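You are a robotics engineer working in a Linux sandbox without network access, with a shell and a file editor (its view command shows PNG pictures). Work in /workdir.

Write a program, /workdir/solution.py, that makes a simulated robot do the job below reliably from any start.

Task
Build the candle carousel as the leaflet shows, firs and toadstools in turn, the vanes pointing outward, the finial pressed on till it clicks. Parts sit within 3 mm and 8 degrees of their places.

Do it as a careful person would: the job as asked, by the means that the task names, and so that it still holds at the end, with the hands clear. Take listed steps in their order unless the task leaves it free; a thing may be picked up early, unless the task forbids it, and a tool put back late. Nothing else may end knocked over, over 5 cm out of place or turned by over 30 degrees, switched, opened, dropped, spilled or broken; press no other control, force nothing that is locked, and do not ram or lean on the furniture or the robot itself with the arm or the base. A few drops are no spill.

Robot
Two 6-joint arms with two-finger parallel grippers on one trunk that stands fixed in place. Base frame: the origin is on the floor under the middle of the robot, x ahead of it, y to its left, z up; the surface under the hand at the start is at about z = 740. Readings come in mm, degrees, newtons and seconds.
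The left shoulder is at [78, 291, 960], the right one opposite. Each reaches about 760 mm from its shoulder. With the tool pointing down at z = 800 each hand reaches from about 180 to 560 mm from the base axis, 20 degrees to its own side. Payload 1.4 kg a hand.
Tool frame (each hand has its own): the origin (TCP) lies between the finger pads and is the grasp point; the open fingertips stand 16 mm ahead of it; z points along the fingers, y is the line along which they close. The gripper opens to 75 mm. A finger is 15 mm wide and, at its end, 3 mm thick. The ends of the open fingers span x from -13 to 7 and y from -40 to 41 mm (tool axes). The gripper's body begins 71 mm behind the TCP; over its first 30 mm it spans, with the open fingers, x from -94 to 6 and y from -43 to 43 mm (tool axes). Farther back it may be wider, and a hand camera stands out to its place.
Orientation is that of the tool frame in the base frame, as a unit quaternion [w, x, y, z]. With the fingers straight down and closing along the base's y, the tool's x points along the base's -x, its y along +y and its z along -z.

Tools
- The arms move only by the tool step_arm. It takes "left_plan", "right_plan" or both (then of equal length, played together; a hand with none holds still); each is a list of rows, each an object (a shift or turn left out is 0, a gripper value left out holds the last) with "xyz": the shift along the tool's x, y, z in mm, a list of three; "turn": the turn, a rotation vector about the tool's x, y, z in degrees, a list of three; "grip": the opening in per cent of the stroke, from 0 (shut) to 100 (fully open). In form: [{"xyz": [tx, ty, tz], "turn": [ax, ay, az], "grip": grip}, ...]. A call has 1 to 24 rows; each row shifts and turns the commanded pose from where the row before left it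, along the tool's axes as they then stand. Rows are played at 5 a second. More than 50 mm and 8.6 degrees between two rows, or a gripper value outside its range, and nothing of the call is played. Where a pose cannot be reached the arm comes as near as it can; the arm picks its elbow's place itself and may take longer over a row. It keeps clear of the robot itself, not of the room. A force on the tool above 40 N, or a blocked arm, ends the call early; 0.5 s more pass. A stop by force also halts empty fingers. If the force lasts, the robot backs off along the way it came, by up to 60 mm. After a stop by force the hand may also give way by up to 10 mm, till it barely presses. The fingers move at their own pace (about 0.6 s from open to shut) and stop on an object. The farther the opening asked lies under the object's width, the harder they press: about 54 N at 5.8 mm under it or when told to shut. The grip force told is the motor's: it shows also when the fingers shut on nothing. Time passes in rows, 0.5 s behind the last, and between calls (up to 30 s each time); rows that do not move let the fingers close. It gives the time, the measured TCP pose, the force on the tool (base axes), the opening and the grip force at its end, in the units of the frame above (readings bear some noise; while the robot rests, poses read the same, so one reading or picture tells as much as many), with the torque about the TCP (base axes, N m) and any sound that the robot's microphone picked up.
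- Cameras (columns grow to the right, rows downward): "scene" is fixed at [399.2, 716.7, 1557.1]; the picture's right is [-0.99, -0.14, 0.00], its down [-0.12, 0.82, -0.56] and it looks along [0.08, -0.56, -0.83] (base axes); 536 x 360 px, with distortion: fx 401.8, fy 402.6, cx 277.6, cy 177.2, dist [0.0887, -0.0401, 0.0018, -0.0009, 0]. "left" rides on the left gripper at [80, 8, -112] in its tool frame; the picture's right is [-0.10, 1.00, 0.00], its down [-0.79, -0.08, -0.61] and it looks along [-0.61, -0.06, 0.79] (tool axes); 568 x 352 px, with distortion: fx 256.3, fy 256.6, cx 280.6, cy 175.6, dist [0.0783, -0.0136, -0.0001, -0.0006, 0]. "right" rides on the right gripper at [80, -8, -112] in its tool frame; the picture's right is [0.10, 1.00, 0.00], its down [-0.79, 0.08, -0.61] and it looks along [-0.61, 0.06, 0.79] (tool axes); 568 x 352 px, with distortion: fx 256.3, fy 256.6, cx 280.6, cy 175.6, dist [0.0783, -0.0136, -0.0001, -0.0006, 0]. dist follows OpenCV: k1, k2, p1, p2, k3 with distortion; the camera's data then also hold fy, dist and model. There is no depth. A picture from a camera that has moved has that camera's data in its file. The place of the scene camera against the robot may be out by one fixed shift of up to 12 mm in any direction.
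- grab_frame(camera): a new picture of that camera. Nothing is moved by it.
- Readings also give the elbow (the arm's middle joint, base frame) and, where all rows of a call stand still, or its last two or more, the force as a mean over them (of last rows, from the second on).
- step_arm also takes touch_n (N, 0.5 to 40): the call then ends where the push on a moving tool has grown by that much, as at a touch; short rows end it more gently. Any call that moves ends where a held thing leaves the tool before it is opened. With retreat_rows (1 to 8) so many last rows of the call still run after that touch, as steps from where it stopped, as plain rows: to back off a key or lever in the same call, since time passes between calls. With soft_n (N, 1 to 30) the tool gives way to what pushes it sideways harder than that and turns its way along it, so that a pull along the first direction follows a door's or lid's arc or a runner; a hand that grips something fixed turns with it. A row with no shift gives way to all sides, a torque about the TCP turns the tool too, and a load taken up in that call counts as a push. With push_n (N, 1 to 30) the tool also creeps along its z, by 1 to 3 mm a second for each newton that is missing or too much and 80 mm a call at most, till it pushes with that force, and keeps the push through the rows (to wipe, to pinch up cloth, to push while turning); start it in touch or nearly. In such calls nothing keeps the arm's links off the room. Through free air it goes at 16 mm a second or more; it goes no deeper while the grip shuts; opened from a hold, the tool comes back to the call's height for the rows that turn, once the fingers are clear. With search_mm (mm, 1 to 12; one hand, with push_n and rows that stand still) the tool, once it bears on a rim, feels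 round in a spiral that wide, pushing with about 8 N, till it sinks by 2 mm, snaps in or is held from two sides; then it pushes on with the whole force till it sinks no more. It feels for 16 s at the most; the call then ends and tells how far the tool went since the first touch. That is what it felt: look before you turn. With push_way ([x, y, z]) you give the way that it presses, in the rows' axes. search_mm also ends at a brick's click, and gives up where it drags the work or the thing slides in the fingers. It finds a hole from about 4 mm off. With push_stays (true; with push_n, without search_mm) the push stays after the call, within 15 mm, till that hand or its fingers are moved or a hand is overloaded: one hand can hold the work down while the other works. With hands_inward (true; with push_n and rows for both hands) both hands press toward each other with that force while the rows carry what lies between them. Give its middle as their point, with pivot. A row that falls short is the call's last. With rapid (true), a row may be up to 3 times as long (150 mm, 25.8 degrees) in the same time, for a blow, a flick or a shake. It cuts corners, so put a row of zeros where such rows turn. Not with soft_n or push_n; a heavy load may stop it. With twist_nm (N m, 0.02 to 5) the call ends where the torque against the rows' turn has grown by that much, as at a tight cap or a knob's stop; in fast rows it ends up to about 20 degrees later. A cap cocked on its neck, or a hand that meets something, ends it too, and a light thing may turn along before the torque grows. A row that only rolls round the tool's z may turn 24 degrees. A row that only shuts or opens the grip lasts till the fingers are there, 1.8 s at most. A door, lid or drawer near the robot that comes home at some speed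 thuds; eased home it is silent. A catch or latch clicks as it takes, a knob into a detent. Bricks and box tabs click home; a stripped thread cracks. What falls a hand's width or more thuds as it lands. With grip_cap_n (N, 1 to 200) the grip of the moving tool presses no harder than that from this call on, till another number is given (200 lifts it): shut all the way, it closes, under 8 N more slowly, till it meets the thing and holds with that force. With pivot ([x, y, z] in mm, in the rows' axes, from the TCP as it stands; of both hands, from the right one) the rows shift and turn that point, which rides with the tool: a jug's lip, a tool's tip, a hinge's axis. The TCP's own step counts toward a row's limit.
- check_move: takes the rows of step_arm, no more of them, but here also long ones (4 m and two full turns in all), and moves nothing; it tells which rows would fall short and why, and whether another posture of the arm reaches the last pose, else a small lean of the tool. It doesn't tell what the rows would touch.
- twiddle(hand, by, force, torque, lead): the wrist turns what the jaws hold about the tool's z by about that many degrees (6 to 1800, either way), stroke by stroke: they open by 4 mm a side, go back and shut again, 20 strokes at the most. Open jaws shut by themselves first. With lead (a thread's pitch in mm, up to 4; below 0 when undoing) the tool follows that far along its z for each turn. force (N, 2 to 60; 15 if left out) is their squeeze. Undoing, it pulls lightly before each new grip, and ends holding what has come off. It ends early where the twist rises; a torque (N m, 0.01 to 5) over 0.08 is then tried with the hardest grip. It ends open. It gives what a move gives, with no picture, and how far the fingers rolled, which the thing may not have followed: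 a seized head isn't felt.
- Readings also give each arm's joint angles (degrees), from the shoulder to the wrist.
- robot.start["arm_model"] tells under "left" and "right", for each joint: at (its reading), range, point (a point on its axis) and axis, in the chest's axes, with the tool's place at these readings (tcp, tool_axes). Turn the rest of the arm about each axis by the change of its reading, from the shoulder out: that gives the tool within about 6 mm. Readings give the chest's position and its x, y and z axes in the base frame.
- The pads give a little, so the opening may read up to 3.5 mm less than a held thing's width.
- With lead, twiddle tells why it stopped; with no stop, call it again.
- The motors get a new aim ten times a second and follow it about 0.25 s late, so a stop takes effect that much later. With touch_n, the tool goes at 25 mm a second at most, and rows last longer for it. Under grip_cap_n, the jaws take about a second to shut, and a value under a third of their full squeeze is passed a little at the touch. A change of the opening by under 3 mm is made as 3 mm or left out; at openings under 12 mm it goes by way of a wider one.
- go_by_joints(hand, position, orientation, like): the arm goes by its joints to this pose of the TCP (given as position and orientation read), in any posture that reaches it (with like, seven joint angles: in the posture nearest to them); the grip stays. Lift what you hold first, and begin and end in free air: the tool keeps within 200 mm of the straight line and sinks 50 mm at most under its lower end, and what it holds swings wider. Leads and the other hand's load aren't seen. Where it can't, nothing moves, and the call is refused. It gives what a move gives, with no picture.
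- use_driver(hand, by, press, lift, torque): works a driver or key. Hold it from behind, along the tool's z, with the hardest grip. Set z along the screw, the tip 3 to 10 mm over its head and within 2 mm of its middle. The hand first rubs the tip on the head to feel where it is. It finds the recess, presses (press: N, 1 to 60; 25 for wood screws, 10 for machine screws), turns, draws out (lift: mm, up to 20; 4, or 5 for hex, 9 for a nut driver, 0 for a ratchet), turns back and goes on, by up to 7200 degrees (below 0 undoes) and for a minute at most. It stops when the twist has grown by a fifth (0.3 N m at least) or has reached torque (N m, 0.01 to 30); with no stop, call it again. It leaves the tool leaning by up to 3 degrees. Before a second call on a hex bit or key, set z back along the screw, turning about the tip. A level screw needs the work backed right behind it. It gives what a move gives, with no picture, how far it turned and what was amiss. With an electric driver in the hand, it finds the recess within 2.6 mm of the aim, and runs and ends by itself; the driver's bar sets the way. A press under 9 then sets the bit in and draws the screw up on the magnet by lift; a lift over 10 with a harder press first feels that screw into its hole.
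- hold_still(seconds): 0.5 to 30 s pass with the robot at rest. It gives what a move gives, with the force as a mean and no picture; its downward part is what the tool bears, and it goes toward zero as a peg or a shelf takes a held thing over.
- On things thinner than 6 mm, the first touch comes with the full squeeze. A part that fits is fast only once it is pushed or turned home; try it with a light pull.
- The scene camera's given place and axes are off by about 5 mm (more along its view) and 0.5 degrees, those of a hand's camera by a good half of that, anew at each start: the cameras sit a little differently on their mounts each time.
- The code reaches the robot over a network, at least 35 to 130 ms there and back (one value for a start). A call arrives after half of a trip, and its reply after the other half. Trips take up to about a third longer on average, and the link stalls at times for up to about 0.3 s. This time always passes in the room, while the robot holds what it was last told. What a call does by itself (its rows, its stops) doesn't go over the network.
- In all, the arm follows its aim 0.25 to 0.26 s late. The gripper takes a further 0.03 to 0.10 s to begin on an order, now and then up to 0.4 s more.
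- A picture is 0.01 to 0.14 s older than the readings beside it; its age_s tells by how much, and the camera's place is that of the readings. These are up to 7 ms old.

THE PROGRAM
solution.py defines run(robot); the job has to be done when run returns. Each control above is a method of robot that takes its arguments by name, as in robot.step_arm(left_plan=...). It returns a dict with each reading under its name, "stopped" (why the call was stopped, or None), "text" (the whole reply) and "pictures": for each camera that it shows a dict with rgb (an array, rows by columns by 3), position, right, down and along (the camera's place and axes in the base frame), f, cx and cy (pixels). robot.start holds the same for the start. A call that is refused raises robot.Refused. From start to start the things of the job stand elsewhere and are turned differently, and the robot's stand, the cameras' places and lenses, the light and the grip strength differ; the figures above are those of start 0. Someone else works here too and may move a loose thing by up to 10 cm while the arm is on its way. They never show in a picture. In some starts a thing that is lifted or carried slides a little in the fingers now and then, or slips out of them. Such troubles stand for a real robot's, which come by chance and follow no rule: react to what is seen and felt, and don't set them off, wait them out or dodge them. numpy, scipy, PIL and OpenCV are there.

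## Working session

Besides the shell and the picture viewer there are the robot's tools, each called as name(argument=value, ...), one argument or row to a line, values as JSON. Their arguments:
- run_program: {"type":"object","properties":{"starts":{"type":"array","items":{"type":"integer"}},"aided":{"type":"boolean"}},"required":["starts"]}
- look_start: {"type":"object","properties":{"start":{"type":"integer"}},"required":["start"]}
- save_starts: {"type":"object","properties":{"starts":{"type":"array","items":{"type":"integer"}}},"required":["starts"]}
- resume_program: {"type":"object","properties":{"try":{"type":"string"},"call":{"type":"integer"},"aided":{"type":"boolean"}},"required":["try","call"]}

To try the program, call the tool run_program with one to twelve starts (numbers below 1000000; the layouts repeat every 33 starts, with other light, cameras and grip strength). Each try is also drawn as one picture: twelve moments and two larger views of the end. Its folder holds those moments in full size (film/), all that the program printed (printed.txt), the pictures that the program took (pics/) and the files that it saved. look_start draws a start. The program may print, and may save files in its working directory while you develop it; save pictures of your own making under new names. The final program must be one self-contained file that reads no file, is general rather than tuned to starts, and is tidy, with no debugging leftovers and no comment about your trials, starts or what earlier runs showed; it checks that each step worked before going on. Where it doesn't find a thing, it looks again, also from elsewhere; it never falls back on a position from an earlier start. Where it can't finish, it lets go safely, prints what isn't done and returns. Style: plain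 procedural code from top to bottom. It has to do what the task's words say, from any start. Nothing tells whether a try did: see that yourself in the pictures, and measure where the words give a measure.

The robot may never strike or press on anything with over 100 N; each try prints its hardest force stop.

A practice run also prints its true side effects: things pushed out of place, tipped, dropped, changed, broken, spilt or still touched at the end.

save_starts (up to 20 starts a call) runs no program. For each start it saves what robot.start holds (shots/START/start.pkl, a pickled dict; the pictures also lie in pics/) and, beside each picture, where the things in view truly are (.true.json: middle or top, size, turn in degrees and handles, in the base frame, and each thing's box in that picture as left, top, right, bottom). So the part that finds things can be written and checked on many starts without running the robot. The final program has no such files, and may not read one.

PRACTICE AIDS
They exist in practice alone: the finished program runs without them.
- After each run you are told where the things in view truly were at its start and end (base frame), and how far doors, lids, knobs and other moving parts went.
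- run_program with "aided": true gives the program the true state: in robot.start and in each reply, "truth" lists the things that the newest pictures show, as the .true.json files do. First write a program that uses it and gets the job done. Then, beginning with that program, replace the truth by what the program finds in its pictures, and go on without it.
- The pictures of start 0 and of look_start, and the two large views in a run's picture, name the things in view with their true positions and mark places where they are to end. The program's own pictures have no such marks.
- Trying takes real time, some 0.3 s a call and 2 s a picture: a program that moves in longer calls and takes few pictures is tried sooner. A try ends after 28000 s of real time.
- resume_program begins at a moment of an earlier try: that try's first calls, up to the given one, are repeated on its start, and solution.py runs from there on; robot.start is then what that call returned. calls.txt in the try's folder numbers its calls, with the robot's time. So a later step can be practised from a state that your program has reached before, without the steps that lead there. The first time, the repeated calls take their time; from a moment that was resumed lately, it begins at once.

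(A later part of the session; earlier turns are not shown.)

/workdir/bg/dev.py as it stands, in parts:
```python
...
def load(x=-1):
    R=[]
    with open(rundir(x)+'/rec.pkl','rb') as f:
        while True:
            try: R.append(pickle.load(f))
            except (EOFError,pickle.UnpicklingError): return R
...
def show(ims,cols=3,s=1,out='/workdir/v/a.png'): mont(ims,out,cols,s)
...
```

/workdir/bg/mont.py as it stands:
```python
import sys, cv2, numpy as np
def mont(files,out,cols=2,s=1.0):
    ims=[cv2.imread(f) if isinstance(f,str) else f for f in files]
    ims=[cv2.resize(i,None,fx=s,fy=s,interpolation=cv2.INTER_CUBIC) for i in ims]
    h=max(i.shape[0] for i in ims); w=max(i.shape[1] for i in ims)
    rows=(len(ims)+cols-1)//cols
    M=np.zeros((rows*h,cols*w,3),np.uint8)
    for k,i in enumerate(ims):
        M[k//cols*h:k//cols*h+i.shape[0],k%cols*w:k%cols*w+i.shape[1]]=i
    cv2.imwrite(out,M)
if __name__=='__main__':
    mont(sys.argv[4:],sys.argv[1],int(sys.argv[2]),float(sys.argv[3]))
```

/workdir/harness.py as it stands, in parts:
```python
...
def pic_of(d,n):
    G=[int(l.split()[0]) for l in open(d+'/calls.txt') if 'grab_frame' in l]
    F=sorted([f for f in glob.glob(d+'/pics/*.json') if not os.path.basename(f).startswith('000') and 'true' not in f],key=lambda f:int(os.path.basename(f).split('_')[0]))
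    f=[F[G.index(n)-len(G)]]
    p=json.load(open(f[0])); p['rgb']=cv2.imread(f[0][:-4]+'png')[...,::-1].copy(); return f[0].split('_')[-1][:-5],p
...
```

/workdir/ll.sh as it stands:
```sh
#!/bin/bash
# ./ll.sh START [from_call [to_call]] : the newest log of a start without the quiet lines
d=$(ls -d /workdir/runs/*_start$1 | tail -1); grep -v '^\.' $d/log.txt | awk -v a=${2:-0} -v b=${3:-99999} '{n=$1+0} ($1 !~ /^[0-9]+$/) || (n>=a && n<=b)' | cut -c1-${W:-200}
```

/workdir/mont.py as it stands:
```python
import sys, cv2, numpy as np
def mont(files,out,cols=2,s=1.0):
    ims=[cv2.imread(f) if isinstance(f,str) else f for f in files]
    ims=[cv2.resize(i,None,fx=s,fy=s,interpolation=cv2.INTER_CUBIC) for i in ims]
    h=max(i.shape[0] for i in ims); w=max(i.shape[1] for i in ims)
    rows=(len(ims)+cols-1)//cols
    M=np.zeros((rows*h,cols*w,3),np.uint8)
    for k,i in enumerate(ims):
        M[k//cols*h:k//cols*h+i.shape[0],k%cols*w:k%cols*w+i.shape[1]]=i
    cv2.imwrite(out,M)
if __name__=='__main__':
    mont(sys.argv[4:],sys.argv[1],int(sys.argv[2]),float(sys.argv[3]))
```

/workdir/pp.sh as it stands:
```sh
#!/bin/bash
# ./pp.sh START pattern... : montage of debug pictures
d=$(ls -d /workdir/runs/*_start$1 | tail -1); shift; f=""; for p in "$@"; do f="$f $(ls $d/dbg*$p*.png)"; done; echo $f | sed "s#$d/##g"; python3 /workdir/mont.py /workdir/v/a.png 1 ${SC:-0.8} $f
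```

View /workdir/v/a.png

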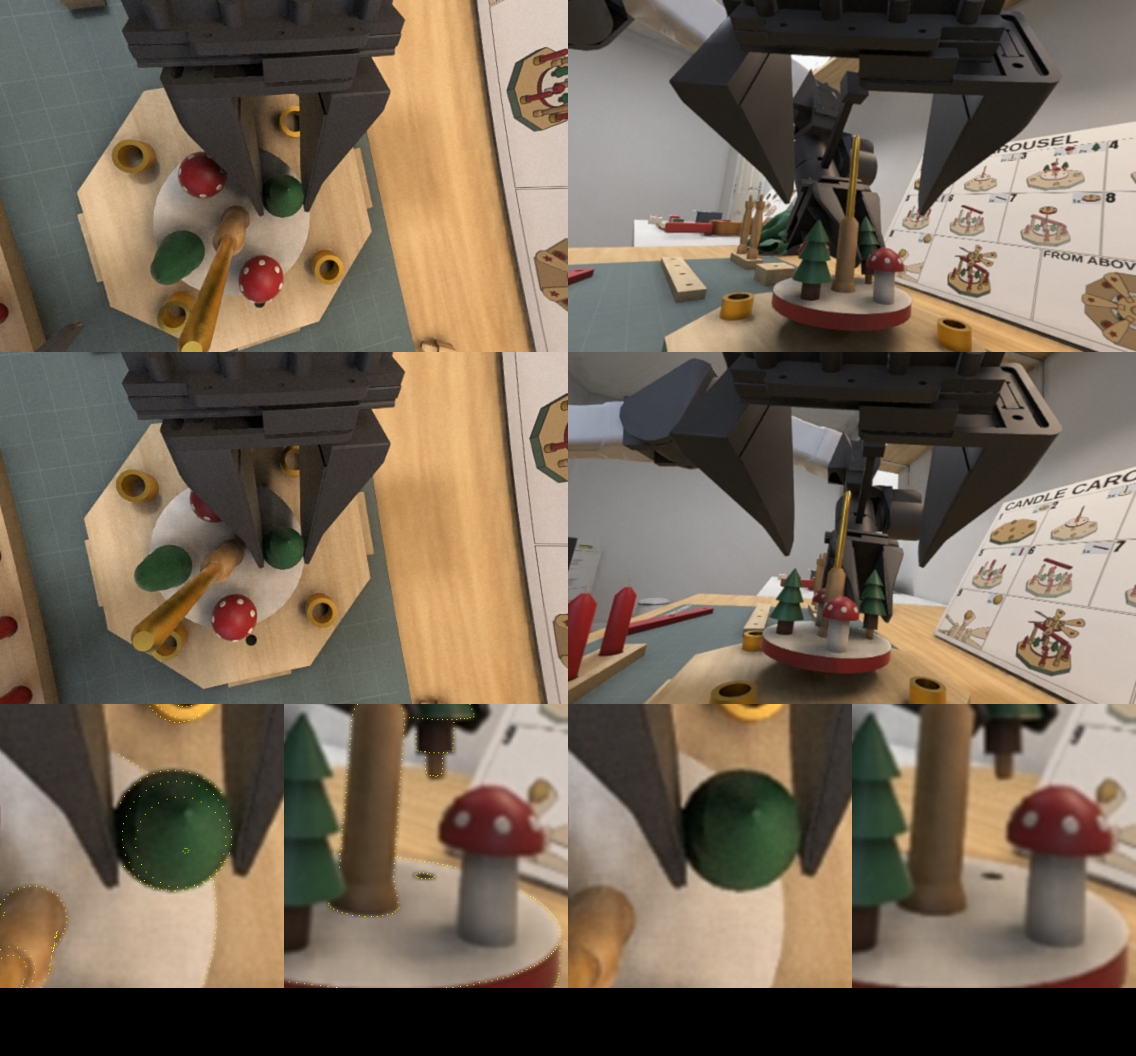

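```bash
cd /workdir; n=$(grep -m1 'fetch vane' runs/025_start77/log.txt | awk '{print $1}'); W=150 ./ll.sh 77 $n | grep -vE ' hold | -- |look |find_held' | head -120
```

```text
 752 fetch vane right 7 10.0 141 at[62. -3.41 27.39] w36.0 tilt25 [3. -200. 15.] 0
 757 before vane 0.78 190 True [-0.3 -0.1 0.6 1.4 -0.6 1.1]
 763 reached vane 0.8 [1.3 -1.6 -0.5]
 767 deliver vane right 1.5 None
 778 line_up [-0.2 4.5 7.6] [0.4 0.3 -2.6]
 781 entry [-0. -0.1 -8. ] [3.2 3. 0. ]
 785 pushed 3 [-0.1 0. -0.3 -1.8 0.3 3.2] [1.1 0.5 3.3] False [39. 43. -27. 53. -11. -61.]
 791 left vane 0.61 299 [-0.6 -0.1 0.6 -0.5 2.3 -0.1] [([0.16, -1.72, 138.96, 2.13, 2.53, -82.91])]
 791 fetch vane right 7 9.0 99 at[55.87 -2.19 24.8 ] w36.0 tilt54 [71. -302. 12.] 26
 795 before vane 0.63 219 True [-0.2 0.3 -0.1 0. 0.4 0.3]
 804 reached vane 0.6 [0. 0.2 -0.2]
 808 deliver vane right 0.9 None
 818 line_up [-0.8 2.6 4.9] [-0. -0.4 -0.8]
 821 entry [0.2 -0.4 -4.4] [3.8 1.5 0.3]
 825 pushed 3 [-0.4 -0.6 0.2 -0.4 -0.3 -4.3] [1.8 0.6 2.5] False [33. 57. -40. 22. 21. 20.]
 831 spin hub 0.0 [0.22 0.28 0.47 0.47] 0.47
 831 left vane 0.17 295 [-1.5 1. 5.5 -0.7 3.1 -1.7] [([0.07, -1.21, 138.57, 1.14, 3.33, -82.52])]
 831 SETBACK the vane is not on its seat
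 832 fetch vane right 8 10.0 146 at[65.76 -4.4 29.5 ] w36.0 tilt32 [-63. -320. 15.] 0
 836 before vane 0.69 173 True [-0.4 0.2 0.3 1.7 -0.3 1.2]
 842 reached vane 0.8 [-0.4 -0.3 -0.6]
 846 deliver vane right 0.7 None
 854 line_up [-0.5 -0.4 -0.6]
 857 entry [-0.3 0.2 -2.4] [3.2 2.2 0. ]
 861 pushed 3 [-0.7 -0.2 0.9 -1.3 2.9 0.4] [-1.9 -0.8 0.1] False [48. 44. -32. 65. -23. 4.]
 867 left vane 0.66 332 [-0.5 -0.2 0.9 1.6 1. 0.4] [([0.44, -1.02, 138.83, 2.33, 2.79, -84.25])]
 867 fetch vane right 9 38.0 436 at[0. 9.4 2.58] w5.9 tilt110 [160. -145. 0.] 156
 871 before vane 0.52 212 True [-0.1 0.3 0.1 0.3 0.8 -0.4]
 877 reached vane 0.8 [0. 1. 0.5]
 881 deliver vane right inf (39, 'at[-3.42 0. 31.9 ] w11.6 tilt20')
 894 reached vane 0.8 [-0.9 1.2 0.5]
 904 deliver vane left 12.7 None
 922 text ['left hand out of reach, approached as far as the arm can: row 2 (row 2: joint 6 at its end (1 is at the shoulder); short by 10.0 mm and 2.
 922 STOP left None ['left hand out of reach, approached as far as the arm can: row 2 (row 2: joint 6 at its end (1 is at the shoulder); short by 10.0
 924 SETBACK the vane was stopped over its place
 925 deliver vane left inf (36, 'at[28.61 7.13 23.5 ] w2.0 tilt65')
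 948 reached vane 0 [6. -1.1 -2.4]
 948 SETBACK the right hand does not get round the vane
 949 deliver vane left inf (37, 'at[28.61 7.13 23.5 ] w2.0 tilt65')
 965 reached vane 0.8 [0. 1.5 -0.1]
 975 deliver vane right 2.0 None
 979 spin hub 0.0 [0.21 0.25 0.26 0.28] 0.26
 999 line_up [3. 4. 9.7] [0.7 -0.8 -3.4] [0.3 0.9 -1.1] [0.8 0.3 0.6] [-0.7 -1.2 1.3] [0.3 -0.4 -0.2]
 1002 entry [0.4 0.1 -4.9] [0.7 0.1 0.7]
 1006 pushed 3 [0.2 0.8 0.4 3.6 -0.5 0.6] [-0.3 0.4 3.1] False [57. 49. -10. -4. -39. -62.]
 1012 left vane 0.3 249 [-2.3 0.5 0.8 3.7 5.5 1. ] [([0. , -0.17, 138.74, -0.19, -0.3 , -88.9 ])]
 1012 SETBACK the vane is not on its seat
 1014 fetch vane right 19 39.0 None at[23.79 -2.15 25.22] w25.845608666584578 tilt35 [-66. -207. 6.] 32
 1018 before vane 0.72 203 True [-0.2 0.1 -0.3 -0.9 -0. 0.1]
 1027 reached vane 0.6 [1. -1.1 -1.3]
 1031 deliver vane right inf (39, 'at[60.74 6.8 23.35] w2.0 tilt66')
 1041 reached vane 1 [1.4 -0.5 0.6]
 1051 deliver vane left 2.2 None
 1083 line_up [0.7 1.2 12.3] [1.4 -0.3 12.5] [1.7 -1.1 12.4] [2. -1.7 12.4] [1.8 -2.2 12.5] [1.4 -2.3 12.6] [1.4 -2.7 12.8]
 1086 entry [2.4 -3.6 14.6] [-0.1 1.8 9.9]
 1089 entry [3.6 -4.1 14.6] [0.8 0.9 9.2]
 1092 spin hub 165.0 [0.28 0.29 0.32 0.36] 0.29
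 1093 SETBACK the left hand cannot reach its goal
 1094 deliver vane left 9.2 None
 1099 spin hub 0.0 [0.23 0.24 0.31 0.34] 0.31
 1099 SETBACK the vane has slid, or its seat has turned away
 1100 deliver vane left inf (61, 'at[-9.85 0. 20.76] w11.6 tilt100')
 1118 reached vane 0.6 [-1.2 1. 0.9]
 1128 deliver vane right inf (35, 'at[35.14 5.55 22.76] w2.0 tilt71')
 1138 reached vane 1 [0.6 0.3 -0.1]
 1148 deliver vane left 1.9 None
 1152 spin hub 160.5 [0.4 0.41 0.46 0.54] 0.3
 1152 SETBACK the vane has slid, or its seat has turned away
 1153 deliver vane left 5.7 None
 1168 line_up [1.5 1.5 1.4] [-0. -0.8 0.5] [0.7 -0.3 -1.9]
 1171 entry [1.2 -0.2 -0.2] [0.1 0.2 2.9]
 1174 entry [-0.7 0.8 -11.2] [0.2 0.2 -0.4]
 1178 pushed 3 [0.2 1.4 0.3 2.1 -0.3 0.1] [0.4 0.3 2.7] False [-25. 13. 59. -58. -10. 76.]
 1184 left vane 0.54 185 [0.5 -0.6 0.7 -0.1 -2.4 1.9] [([0.5 , 0.39, 138.22, -0.59, -3.13, -142.04])]
 1184 fetch vane right 29 40.0 None at[0.47 -9.46 17.39] w26.99323583419937 tilt77 [-15. -338. 10.] 73
 1189 before vane 0.63 202 True [0. 0.6 -0.5 0.4 0.5 0. ]
 1201 reached vane 0 [-0.9 -0.5 -2.5]
 1205 deliver vane right inf (40, 'at[59.39 7.13 23.5 ] w2.0 tilt65')
 1218 reached vane 0.8 [0.5 -1.7 -1.8]
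 1228 deliver vane left 2.4 None
 1253 line_up [2.5 -1.5 12.4] [2.6 -1.7 12.6] [2. -1.6 12.5] [2.2 -2. 12.4] [2.1 -2. 12.4] [2.1 -2.3 12.3] [2.2 -2.4 12.3]
 1256 entry [2.8 -3.2 14.3] [1.7 1.6 11.7]
 1259 entry [2.7 -3.5 14.2] [0.9 1.9 11.8]
 1286 line_up [5.2 -2.3 12.4] [4.8 -2.4 12.5] [4.7 -2.4 12.5] [4.8 -2.3 12. ] [4.5 -2.4 11.5] [4.2 -2.4 11.7] [4.4 -2.5 11.9]
 1289 entry [5.3 -3.1 13.8] [0.7 2. 12.4]
 1292 entry [5. -3.1 13.9] [-0.8 1.3 11.7]
 1317 line_up [3.9 -2.2 12.2] [3.4 -2.2 12.1] [3.4 -2.2 12.2] [3.3 -2. 12. ] [3.5 -2. 12.1] [3.4 -2.1 12. ] [3.2 -1.8 12. ]
 1320 entry [4.5 -2.3 13.8] [-0.9 1.4 13.7]
 1323 entry [4.7 -2.6 13.8] [0.5 0.9 12.2]
 1349 line_up [4. -2.5 12.4] [3.2 -1.6 12.1] [3.1 -1.6 12.1] [3. -1.6 12.2] [2.7 -1.3 12.1] [2.7 -1.4 12.1] [2.7 -1.4 12.3]
 1352 entry [3.1 -1.8 14.2] [0.7 1.2 11.6]
 1355 entry [3.3 -2.1 14.1] [2. 0.4 11.9]
 1359 SETBACK the vane does not go into its place
 1360 deliver vane left 12.0 None
 1365 spin hub 1.5 [0.5 0.51 0.53 0.54] 0.5
 1387 line_up [3.2 -3.9 12.3] [3.1 -2.9 12.6] [3. -3. 12.3] [3.1 -2.5 12.4] [3.3 -2.3 12.4] [3.4 -2.2 12.4] [3. -1.7 12.2]
 1390 entry [3.8 -2.1 13.9] [0.1 1. 11.3]
 1393 entry [4.4 -2.2 14.2] [0.2 1.1 11.2]
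 1396 spin hub 0.0 [0.41 0.42 0.49 0.49] 0.49
 1419 line_up [5.2 -2.4 12.4] [4.4 -1.7 12. ] [4. -1.5 12.1] [4. -1.5 12.1] [3.9 -1.3 12. ] [3.5 -1.5 12. ] [3.2 -1.3 12.2]
 1422 entry [4.3 -2.2 13.6] [-1.1 1.4 12.4]
 1425 entry [4.3 -2.6 13.7] [0.7 -0.1 12. ]
 1428 spin hub 0.0 [0.33 0.39 0.41 0.49] 0.49
 1451 line_up [3.7 -2.7 12.5] [3.4 -2.2 12.2] [2.8 -1.6 12.1] [3. -1.8 12. ] [2.8 -1.5 12.2] [2.9 -1.3 12.2] [2.7 -1.1 12.2]
 1454 entry [3.2 -1.6 14. ] [0. 2.1 12.4]
 1457 entry [3.9 -1.8 13.8] [0.9 1.1 12.3]
 1482 line_up [3.6 -1.6 12.4] [3.2 -1.7 12.2] [3. -1.5 12.2] [3.2 -1.4 11.9] [3.1 -1.3 12. ] [2.9 -1.2 11.9] [2.7 -1.4 12.1]
 1485 entry [3.7 -2.2 14. ] [0.4 2.1 12.8]
 1488 entry [3.6 -2.4 14.4] [-0.4 1.4 12. ]
 1492 SETBACK the vane does not go into its place
 1493 deliver vane left 20.6 None
 1521 line_up [2.2 -5. 13. ] [3. -4. 13.] [3.5 -3.4 12.7] [3.9 -3.1 12.6] [4.4 -3.1 12.7] [5. -3. 12.7] [5.2 -2.7 12.5]
 1524 entry [7.9 -3.5 14.2] [-2.1 -0.2 10.3]
 1527 entry [8.4 -3.4 14.1] [0.7 1.2 9.6]
 1530 spin hub 0.0 [0.28 0.3 0.31 0.42] 0.42
 1553 line_up [5.7 -4.2 12.9] [4.6 -3.6 12.2] [4.5 -3.2 11.9] [4.5 -2.8 12.1] [5. -2.2 12. ] [4.2 -1.8 12. ] [4. -1.5 12.2]
 1556 entry [7.5 -2.9 14. ] [-0.4 1. 11.3]
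 1559 entry [9.7 -3.6 13.6] [-0.3 0.9 9.7]
 1562 spin hub 0.0 [0.23 0.23 0.25 0.26] 0.21
 1578 line_up [-0. 0.5 3.1] [1.2 1. 2.8] [0.7 2.4 3.4] [0.2 0.2 2.4]
```

```bash
cd /workdir; ./pp.sh 77 0831 1012 0979 1099
```

```text
dbg0831_left.png dbg1012_left.png dbg0979_over.png dbg1099_over.png
```

View /workdir/v/a.png

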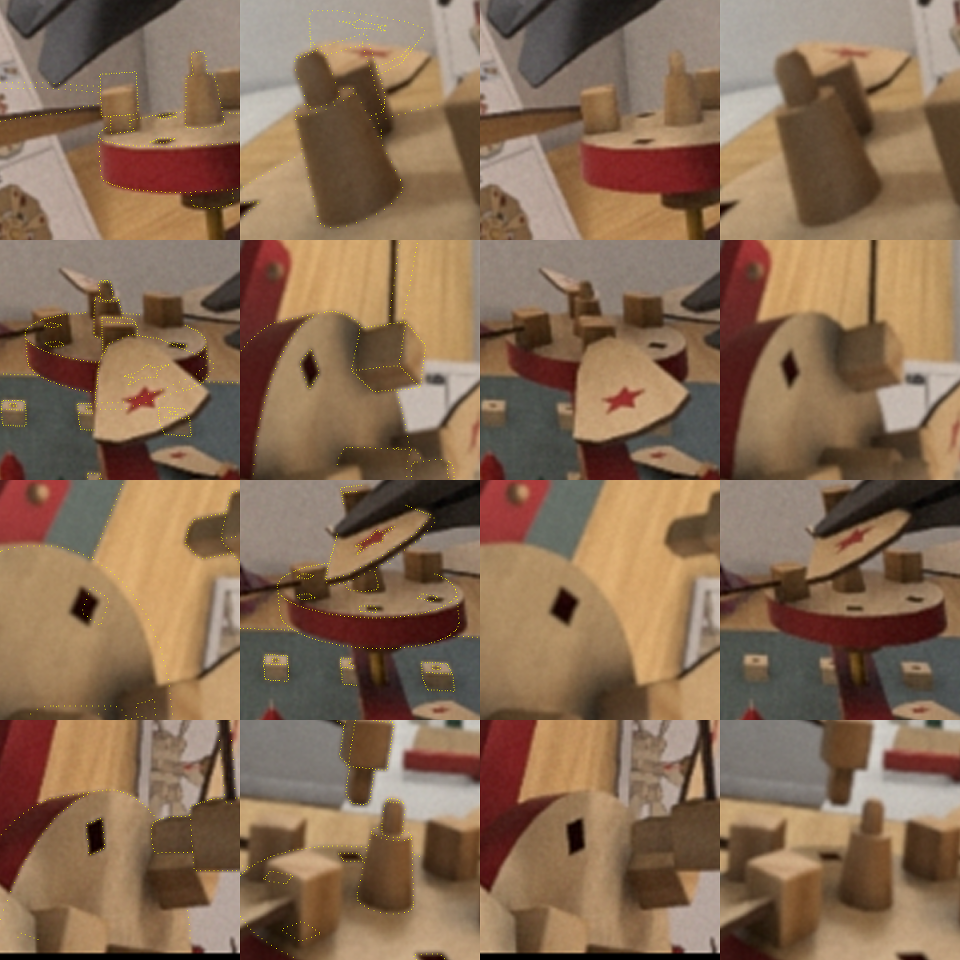

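```bash
cd /workdir; W=150 ./ll.sh 74 | grep -vE ' -- |find_held' | grep -B14 -m1 'SETBACK' ; grep -n 'thud\|heard' runs/02*/texts.txt | cut -c1-170 | head -20; python3 - <<'E'
import pickle
s=pickle.load(open('/workdir/shots/0/start.pkl','rb'))
print([(j['at'],j['range']) for j in s['arm_model']['left']['joints']] if 'joints' in s['arm_model']['left'] else s['arm_model']['left'])
E
```

```text
 69 hold turntable [(0.78)] 421 12.8 [-0. -0. 0. 0. -0. 0.]
 69 deliver turntable left 0.2 None
 73 hold turntable [(0.76), (0.78)] 661 12.8 [-0. 0. 0. -0. -0. -0.1]
 73 hold turntable [(0.77), (0.78)] 662 12.8 [0. -0. -0. 0. 0. 0.]
 82 line_up [-6.9 -0.2 -1.3] [2.6 1. 0.4] [-0.3 0.2 -0.1]
 85 entry [-0.3 0.2 -4.5] [0.5 -0.1 1.2]
 89 pushed 3 [0.4 -0.1 0.1 -0.3 -0.2 -0.3] [-1.8 0.1 5.1] False [-15. 29. 29. -21. -4. -0.]
 95 spin turntable 0.0 [0.37 0.39 0.39 0.39] 0.39
 95 left turntable 0.77 765 [0.5 -0.1 0.1 -0.1 -0.2 -0.2] []
 99 fetch toadstool right 1 1.0 46 at[1.17 0.98 30.29] w24.8 tilt50 [-187. 126. 20.] 0
 105 before toadstool 0.7 89 True [0. -0.4 0.4 0.6 -0.4 0.1]
 113 text ['heard: thud, thud']
 114 reached toadstool 0.6 [-0.7 -1.5 -1.4]
 117 hold toadstool [(0.11)] 72 0.0 [-0.4 0.1 0.3 -1.2 -1.9 1.6]
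 117 SETBACK the toadstool is not in the right hand
runs/024_start93/texts.txt:26:1031 step_arm ('right_plan', 14) 1932.7 11.2 22.4 [1.5, 0.5, 0.3] [0.6, 0.7, 18.7] ['heard: snap']
runs/025_start74/texts.txt:64:113 step_arm ('right_plan', 24) 245.2 22.6 38.9 [0.5, -0.2, -0.2] [-1.2, -2.6, 1.6] ['heard: thud, thud']
runs/025_start91/texts.txt:503:975 step_arm ('left_plan', 24) 1864.1 0.0 27.0 [-0.2, 0.5, -0.7] [0.4, 0.3, -0.6] ['heard: thud', 'stopped in row 17 (left hand): the held 
{'at': [27.13, 8.69, 0.0, 97.39, 73.52, 90.19, 27.07], 'range': [[-148.0, 173.0], [-88.0, 118.0], [0.0, 0.0], [2.0, 175.0], [-88.0, 88.0], [2.0, 178.0], [-118.0, 118.0]], 'point': [[60.0, 300.0, -40.9], [77.8, 290.9, 0.0], [77.8, 290.9, 0.0], [113.3, 272.7, 261.0], [337.6, 157.7, 250.8], [373.2, 139.5, 177.1], [338.3, 157.5, 141.5]], 'axis': [[0.0, 0.0, -1.0], [0.456, 0.89, 0.0], [0.0, 0.0, 0.0], [0.456, 0.89, 0.0], [0.456, 0.89, 0.0], [0.89, -0.456, 0.007], [-0.0078, 0.0003, 1.0]], 'slides': [False, False, False, False, False, False, False], 'tcp': [295.3, 157.5, 10.1], 'tool_axes': [[-1.0, 0.001, -0.0078], [0.001, 1.0, -0.0003], [0.0078, -0.0003, -1.0]]}
```

```bash
cd /workdir; export OMP_NUM_THREADS=1; sed -n '/^ 99 /,/^ 117 /p' runs/025_start74/log.txt | cut -c1-140; grep -n 'the held' runs/025_start91/texts.txt | cut -c1-420;  cat > t.py <<'E'
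from harness import *
d='/workdir/runs/025_start74'
ims=[]
for n in (105,108,111,114):
    name,p=pic_of(d,n); im=cv2.cvtColor(p['rgb'],cv2.COLOR_RGB2BGR)[::-1,::-1].copy(); ims.append(im)
show(ims,2,1)
E
python3 t.py
```

```text
 99 -- 175s cpu44 481MB 1 seated
 99 fetch toadstool right 1 1.0 46 at[1.17 0.98 30.29] w24.8 tilt50 [-187. 126. 20.] 0
. 105 look right [((0.74), 739)] [-0.2 -1.2 -1.5 -0.2 0. 0.2]
 105 before toadstool 0.7 89 True [0. -0.4 0.4 0.6 -0.4 0.1]
. 108 look right [((0.72), 559)] [-3.2 1.5 -0.5 -0. -0.1 0.2]
. 108 reach [-0.3 5.9 -1.9]
. 111 look right [((0.72), 547)] [0.2 0.1 -0.1 0. 0. 0. ]
. 111 reach [-2.2 -3.4 1.3]
 113 text ['heard: thud, thud']
. 114 look right [((0.73), 556)] [-0.3 0.1 0.3 0. 0. 0. ]
. 114 reach [-0.7 -1.5 -1.4]
 114 reached toadstool 0.6 [-0.7 -1.5 -1.4]
. 117 look right [((0.73), 766)] [1.2 -1. -1.5 -0.1 -0.1 -0.2]
 117 hold toadstool [(0.11)] 72 0.0 [-0.4 0.1 0.3 -1.2 -1.9 1.6]
503:975 step_arm ('left_plan', 24) 1864.1 0.0 27.0 [-0.2, 0.5, -0.7] [0.4, 0.3, -0.6] ['heard: thud', 'stopped in row 17 (left hand): the held thing left the tool; the commanded pose is now the measured one']
```

View /workdir/v/a.png

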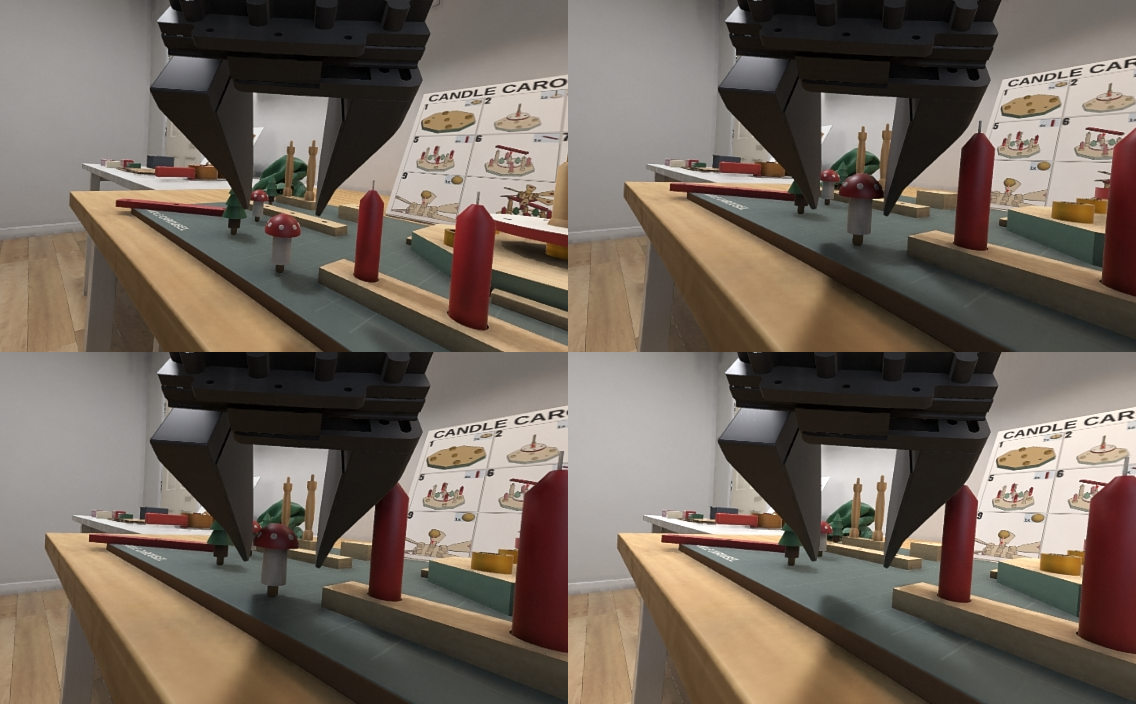

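```bash
cd /workdir; ls runs | wc -l; grep -l . runs/*/texts.txt | wc -l; grep -H 'left the tool' runs/*/texts.txt | sed 's/\[[-0-9., ]*\]//g' | cut -c1-170; for f in $(grep -l 'left the tool' runs/*/texts.txt); do d=$(dirname $f); n=$(grep -m1 'left the tool' $f | awk '{print $1}'); echo == $d $n; grep -v '^\.' $d/log.txt | awk -v n=$n '$1+0<=n' | tail -4 | cut -c1-110; done; grep -h 'find_held' runs/02[0-5]*/log.txt | wc -l
```

```text
65
15
runs/025_start91/texts.txt:975 step_arm ('left_plan', 24) 1864.1 0.0 27.0   ['heard: thud', 'stopped in row 17 (left hand): the held thing left the tool; the commanded po
== runs/025_start91 975
 974 hold beam [(0.83)] 128 16.6 [-0. 0. 0.1 0.1 -0. -0. ]
 974 deliver beam left 33.3 None
 974 SETBACK the left hand did not get to its goal
 975 STOP left stopped in row 17 (left hand): the held thing left the tool; the commanded pose is now the meas
511
```

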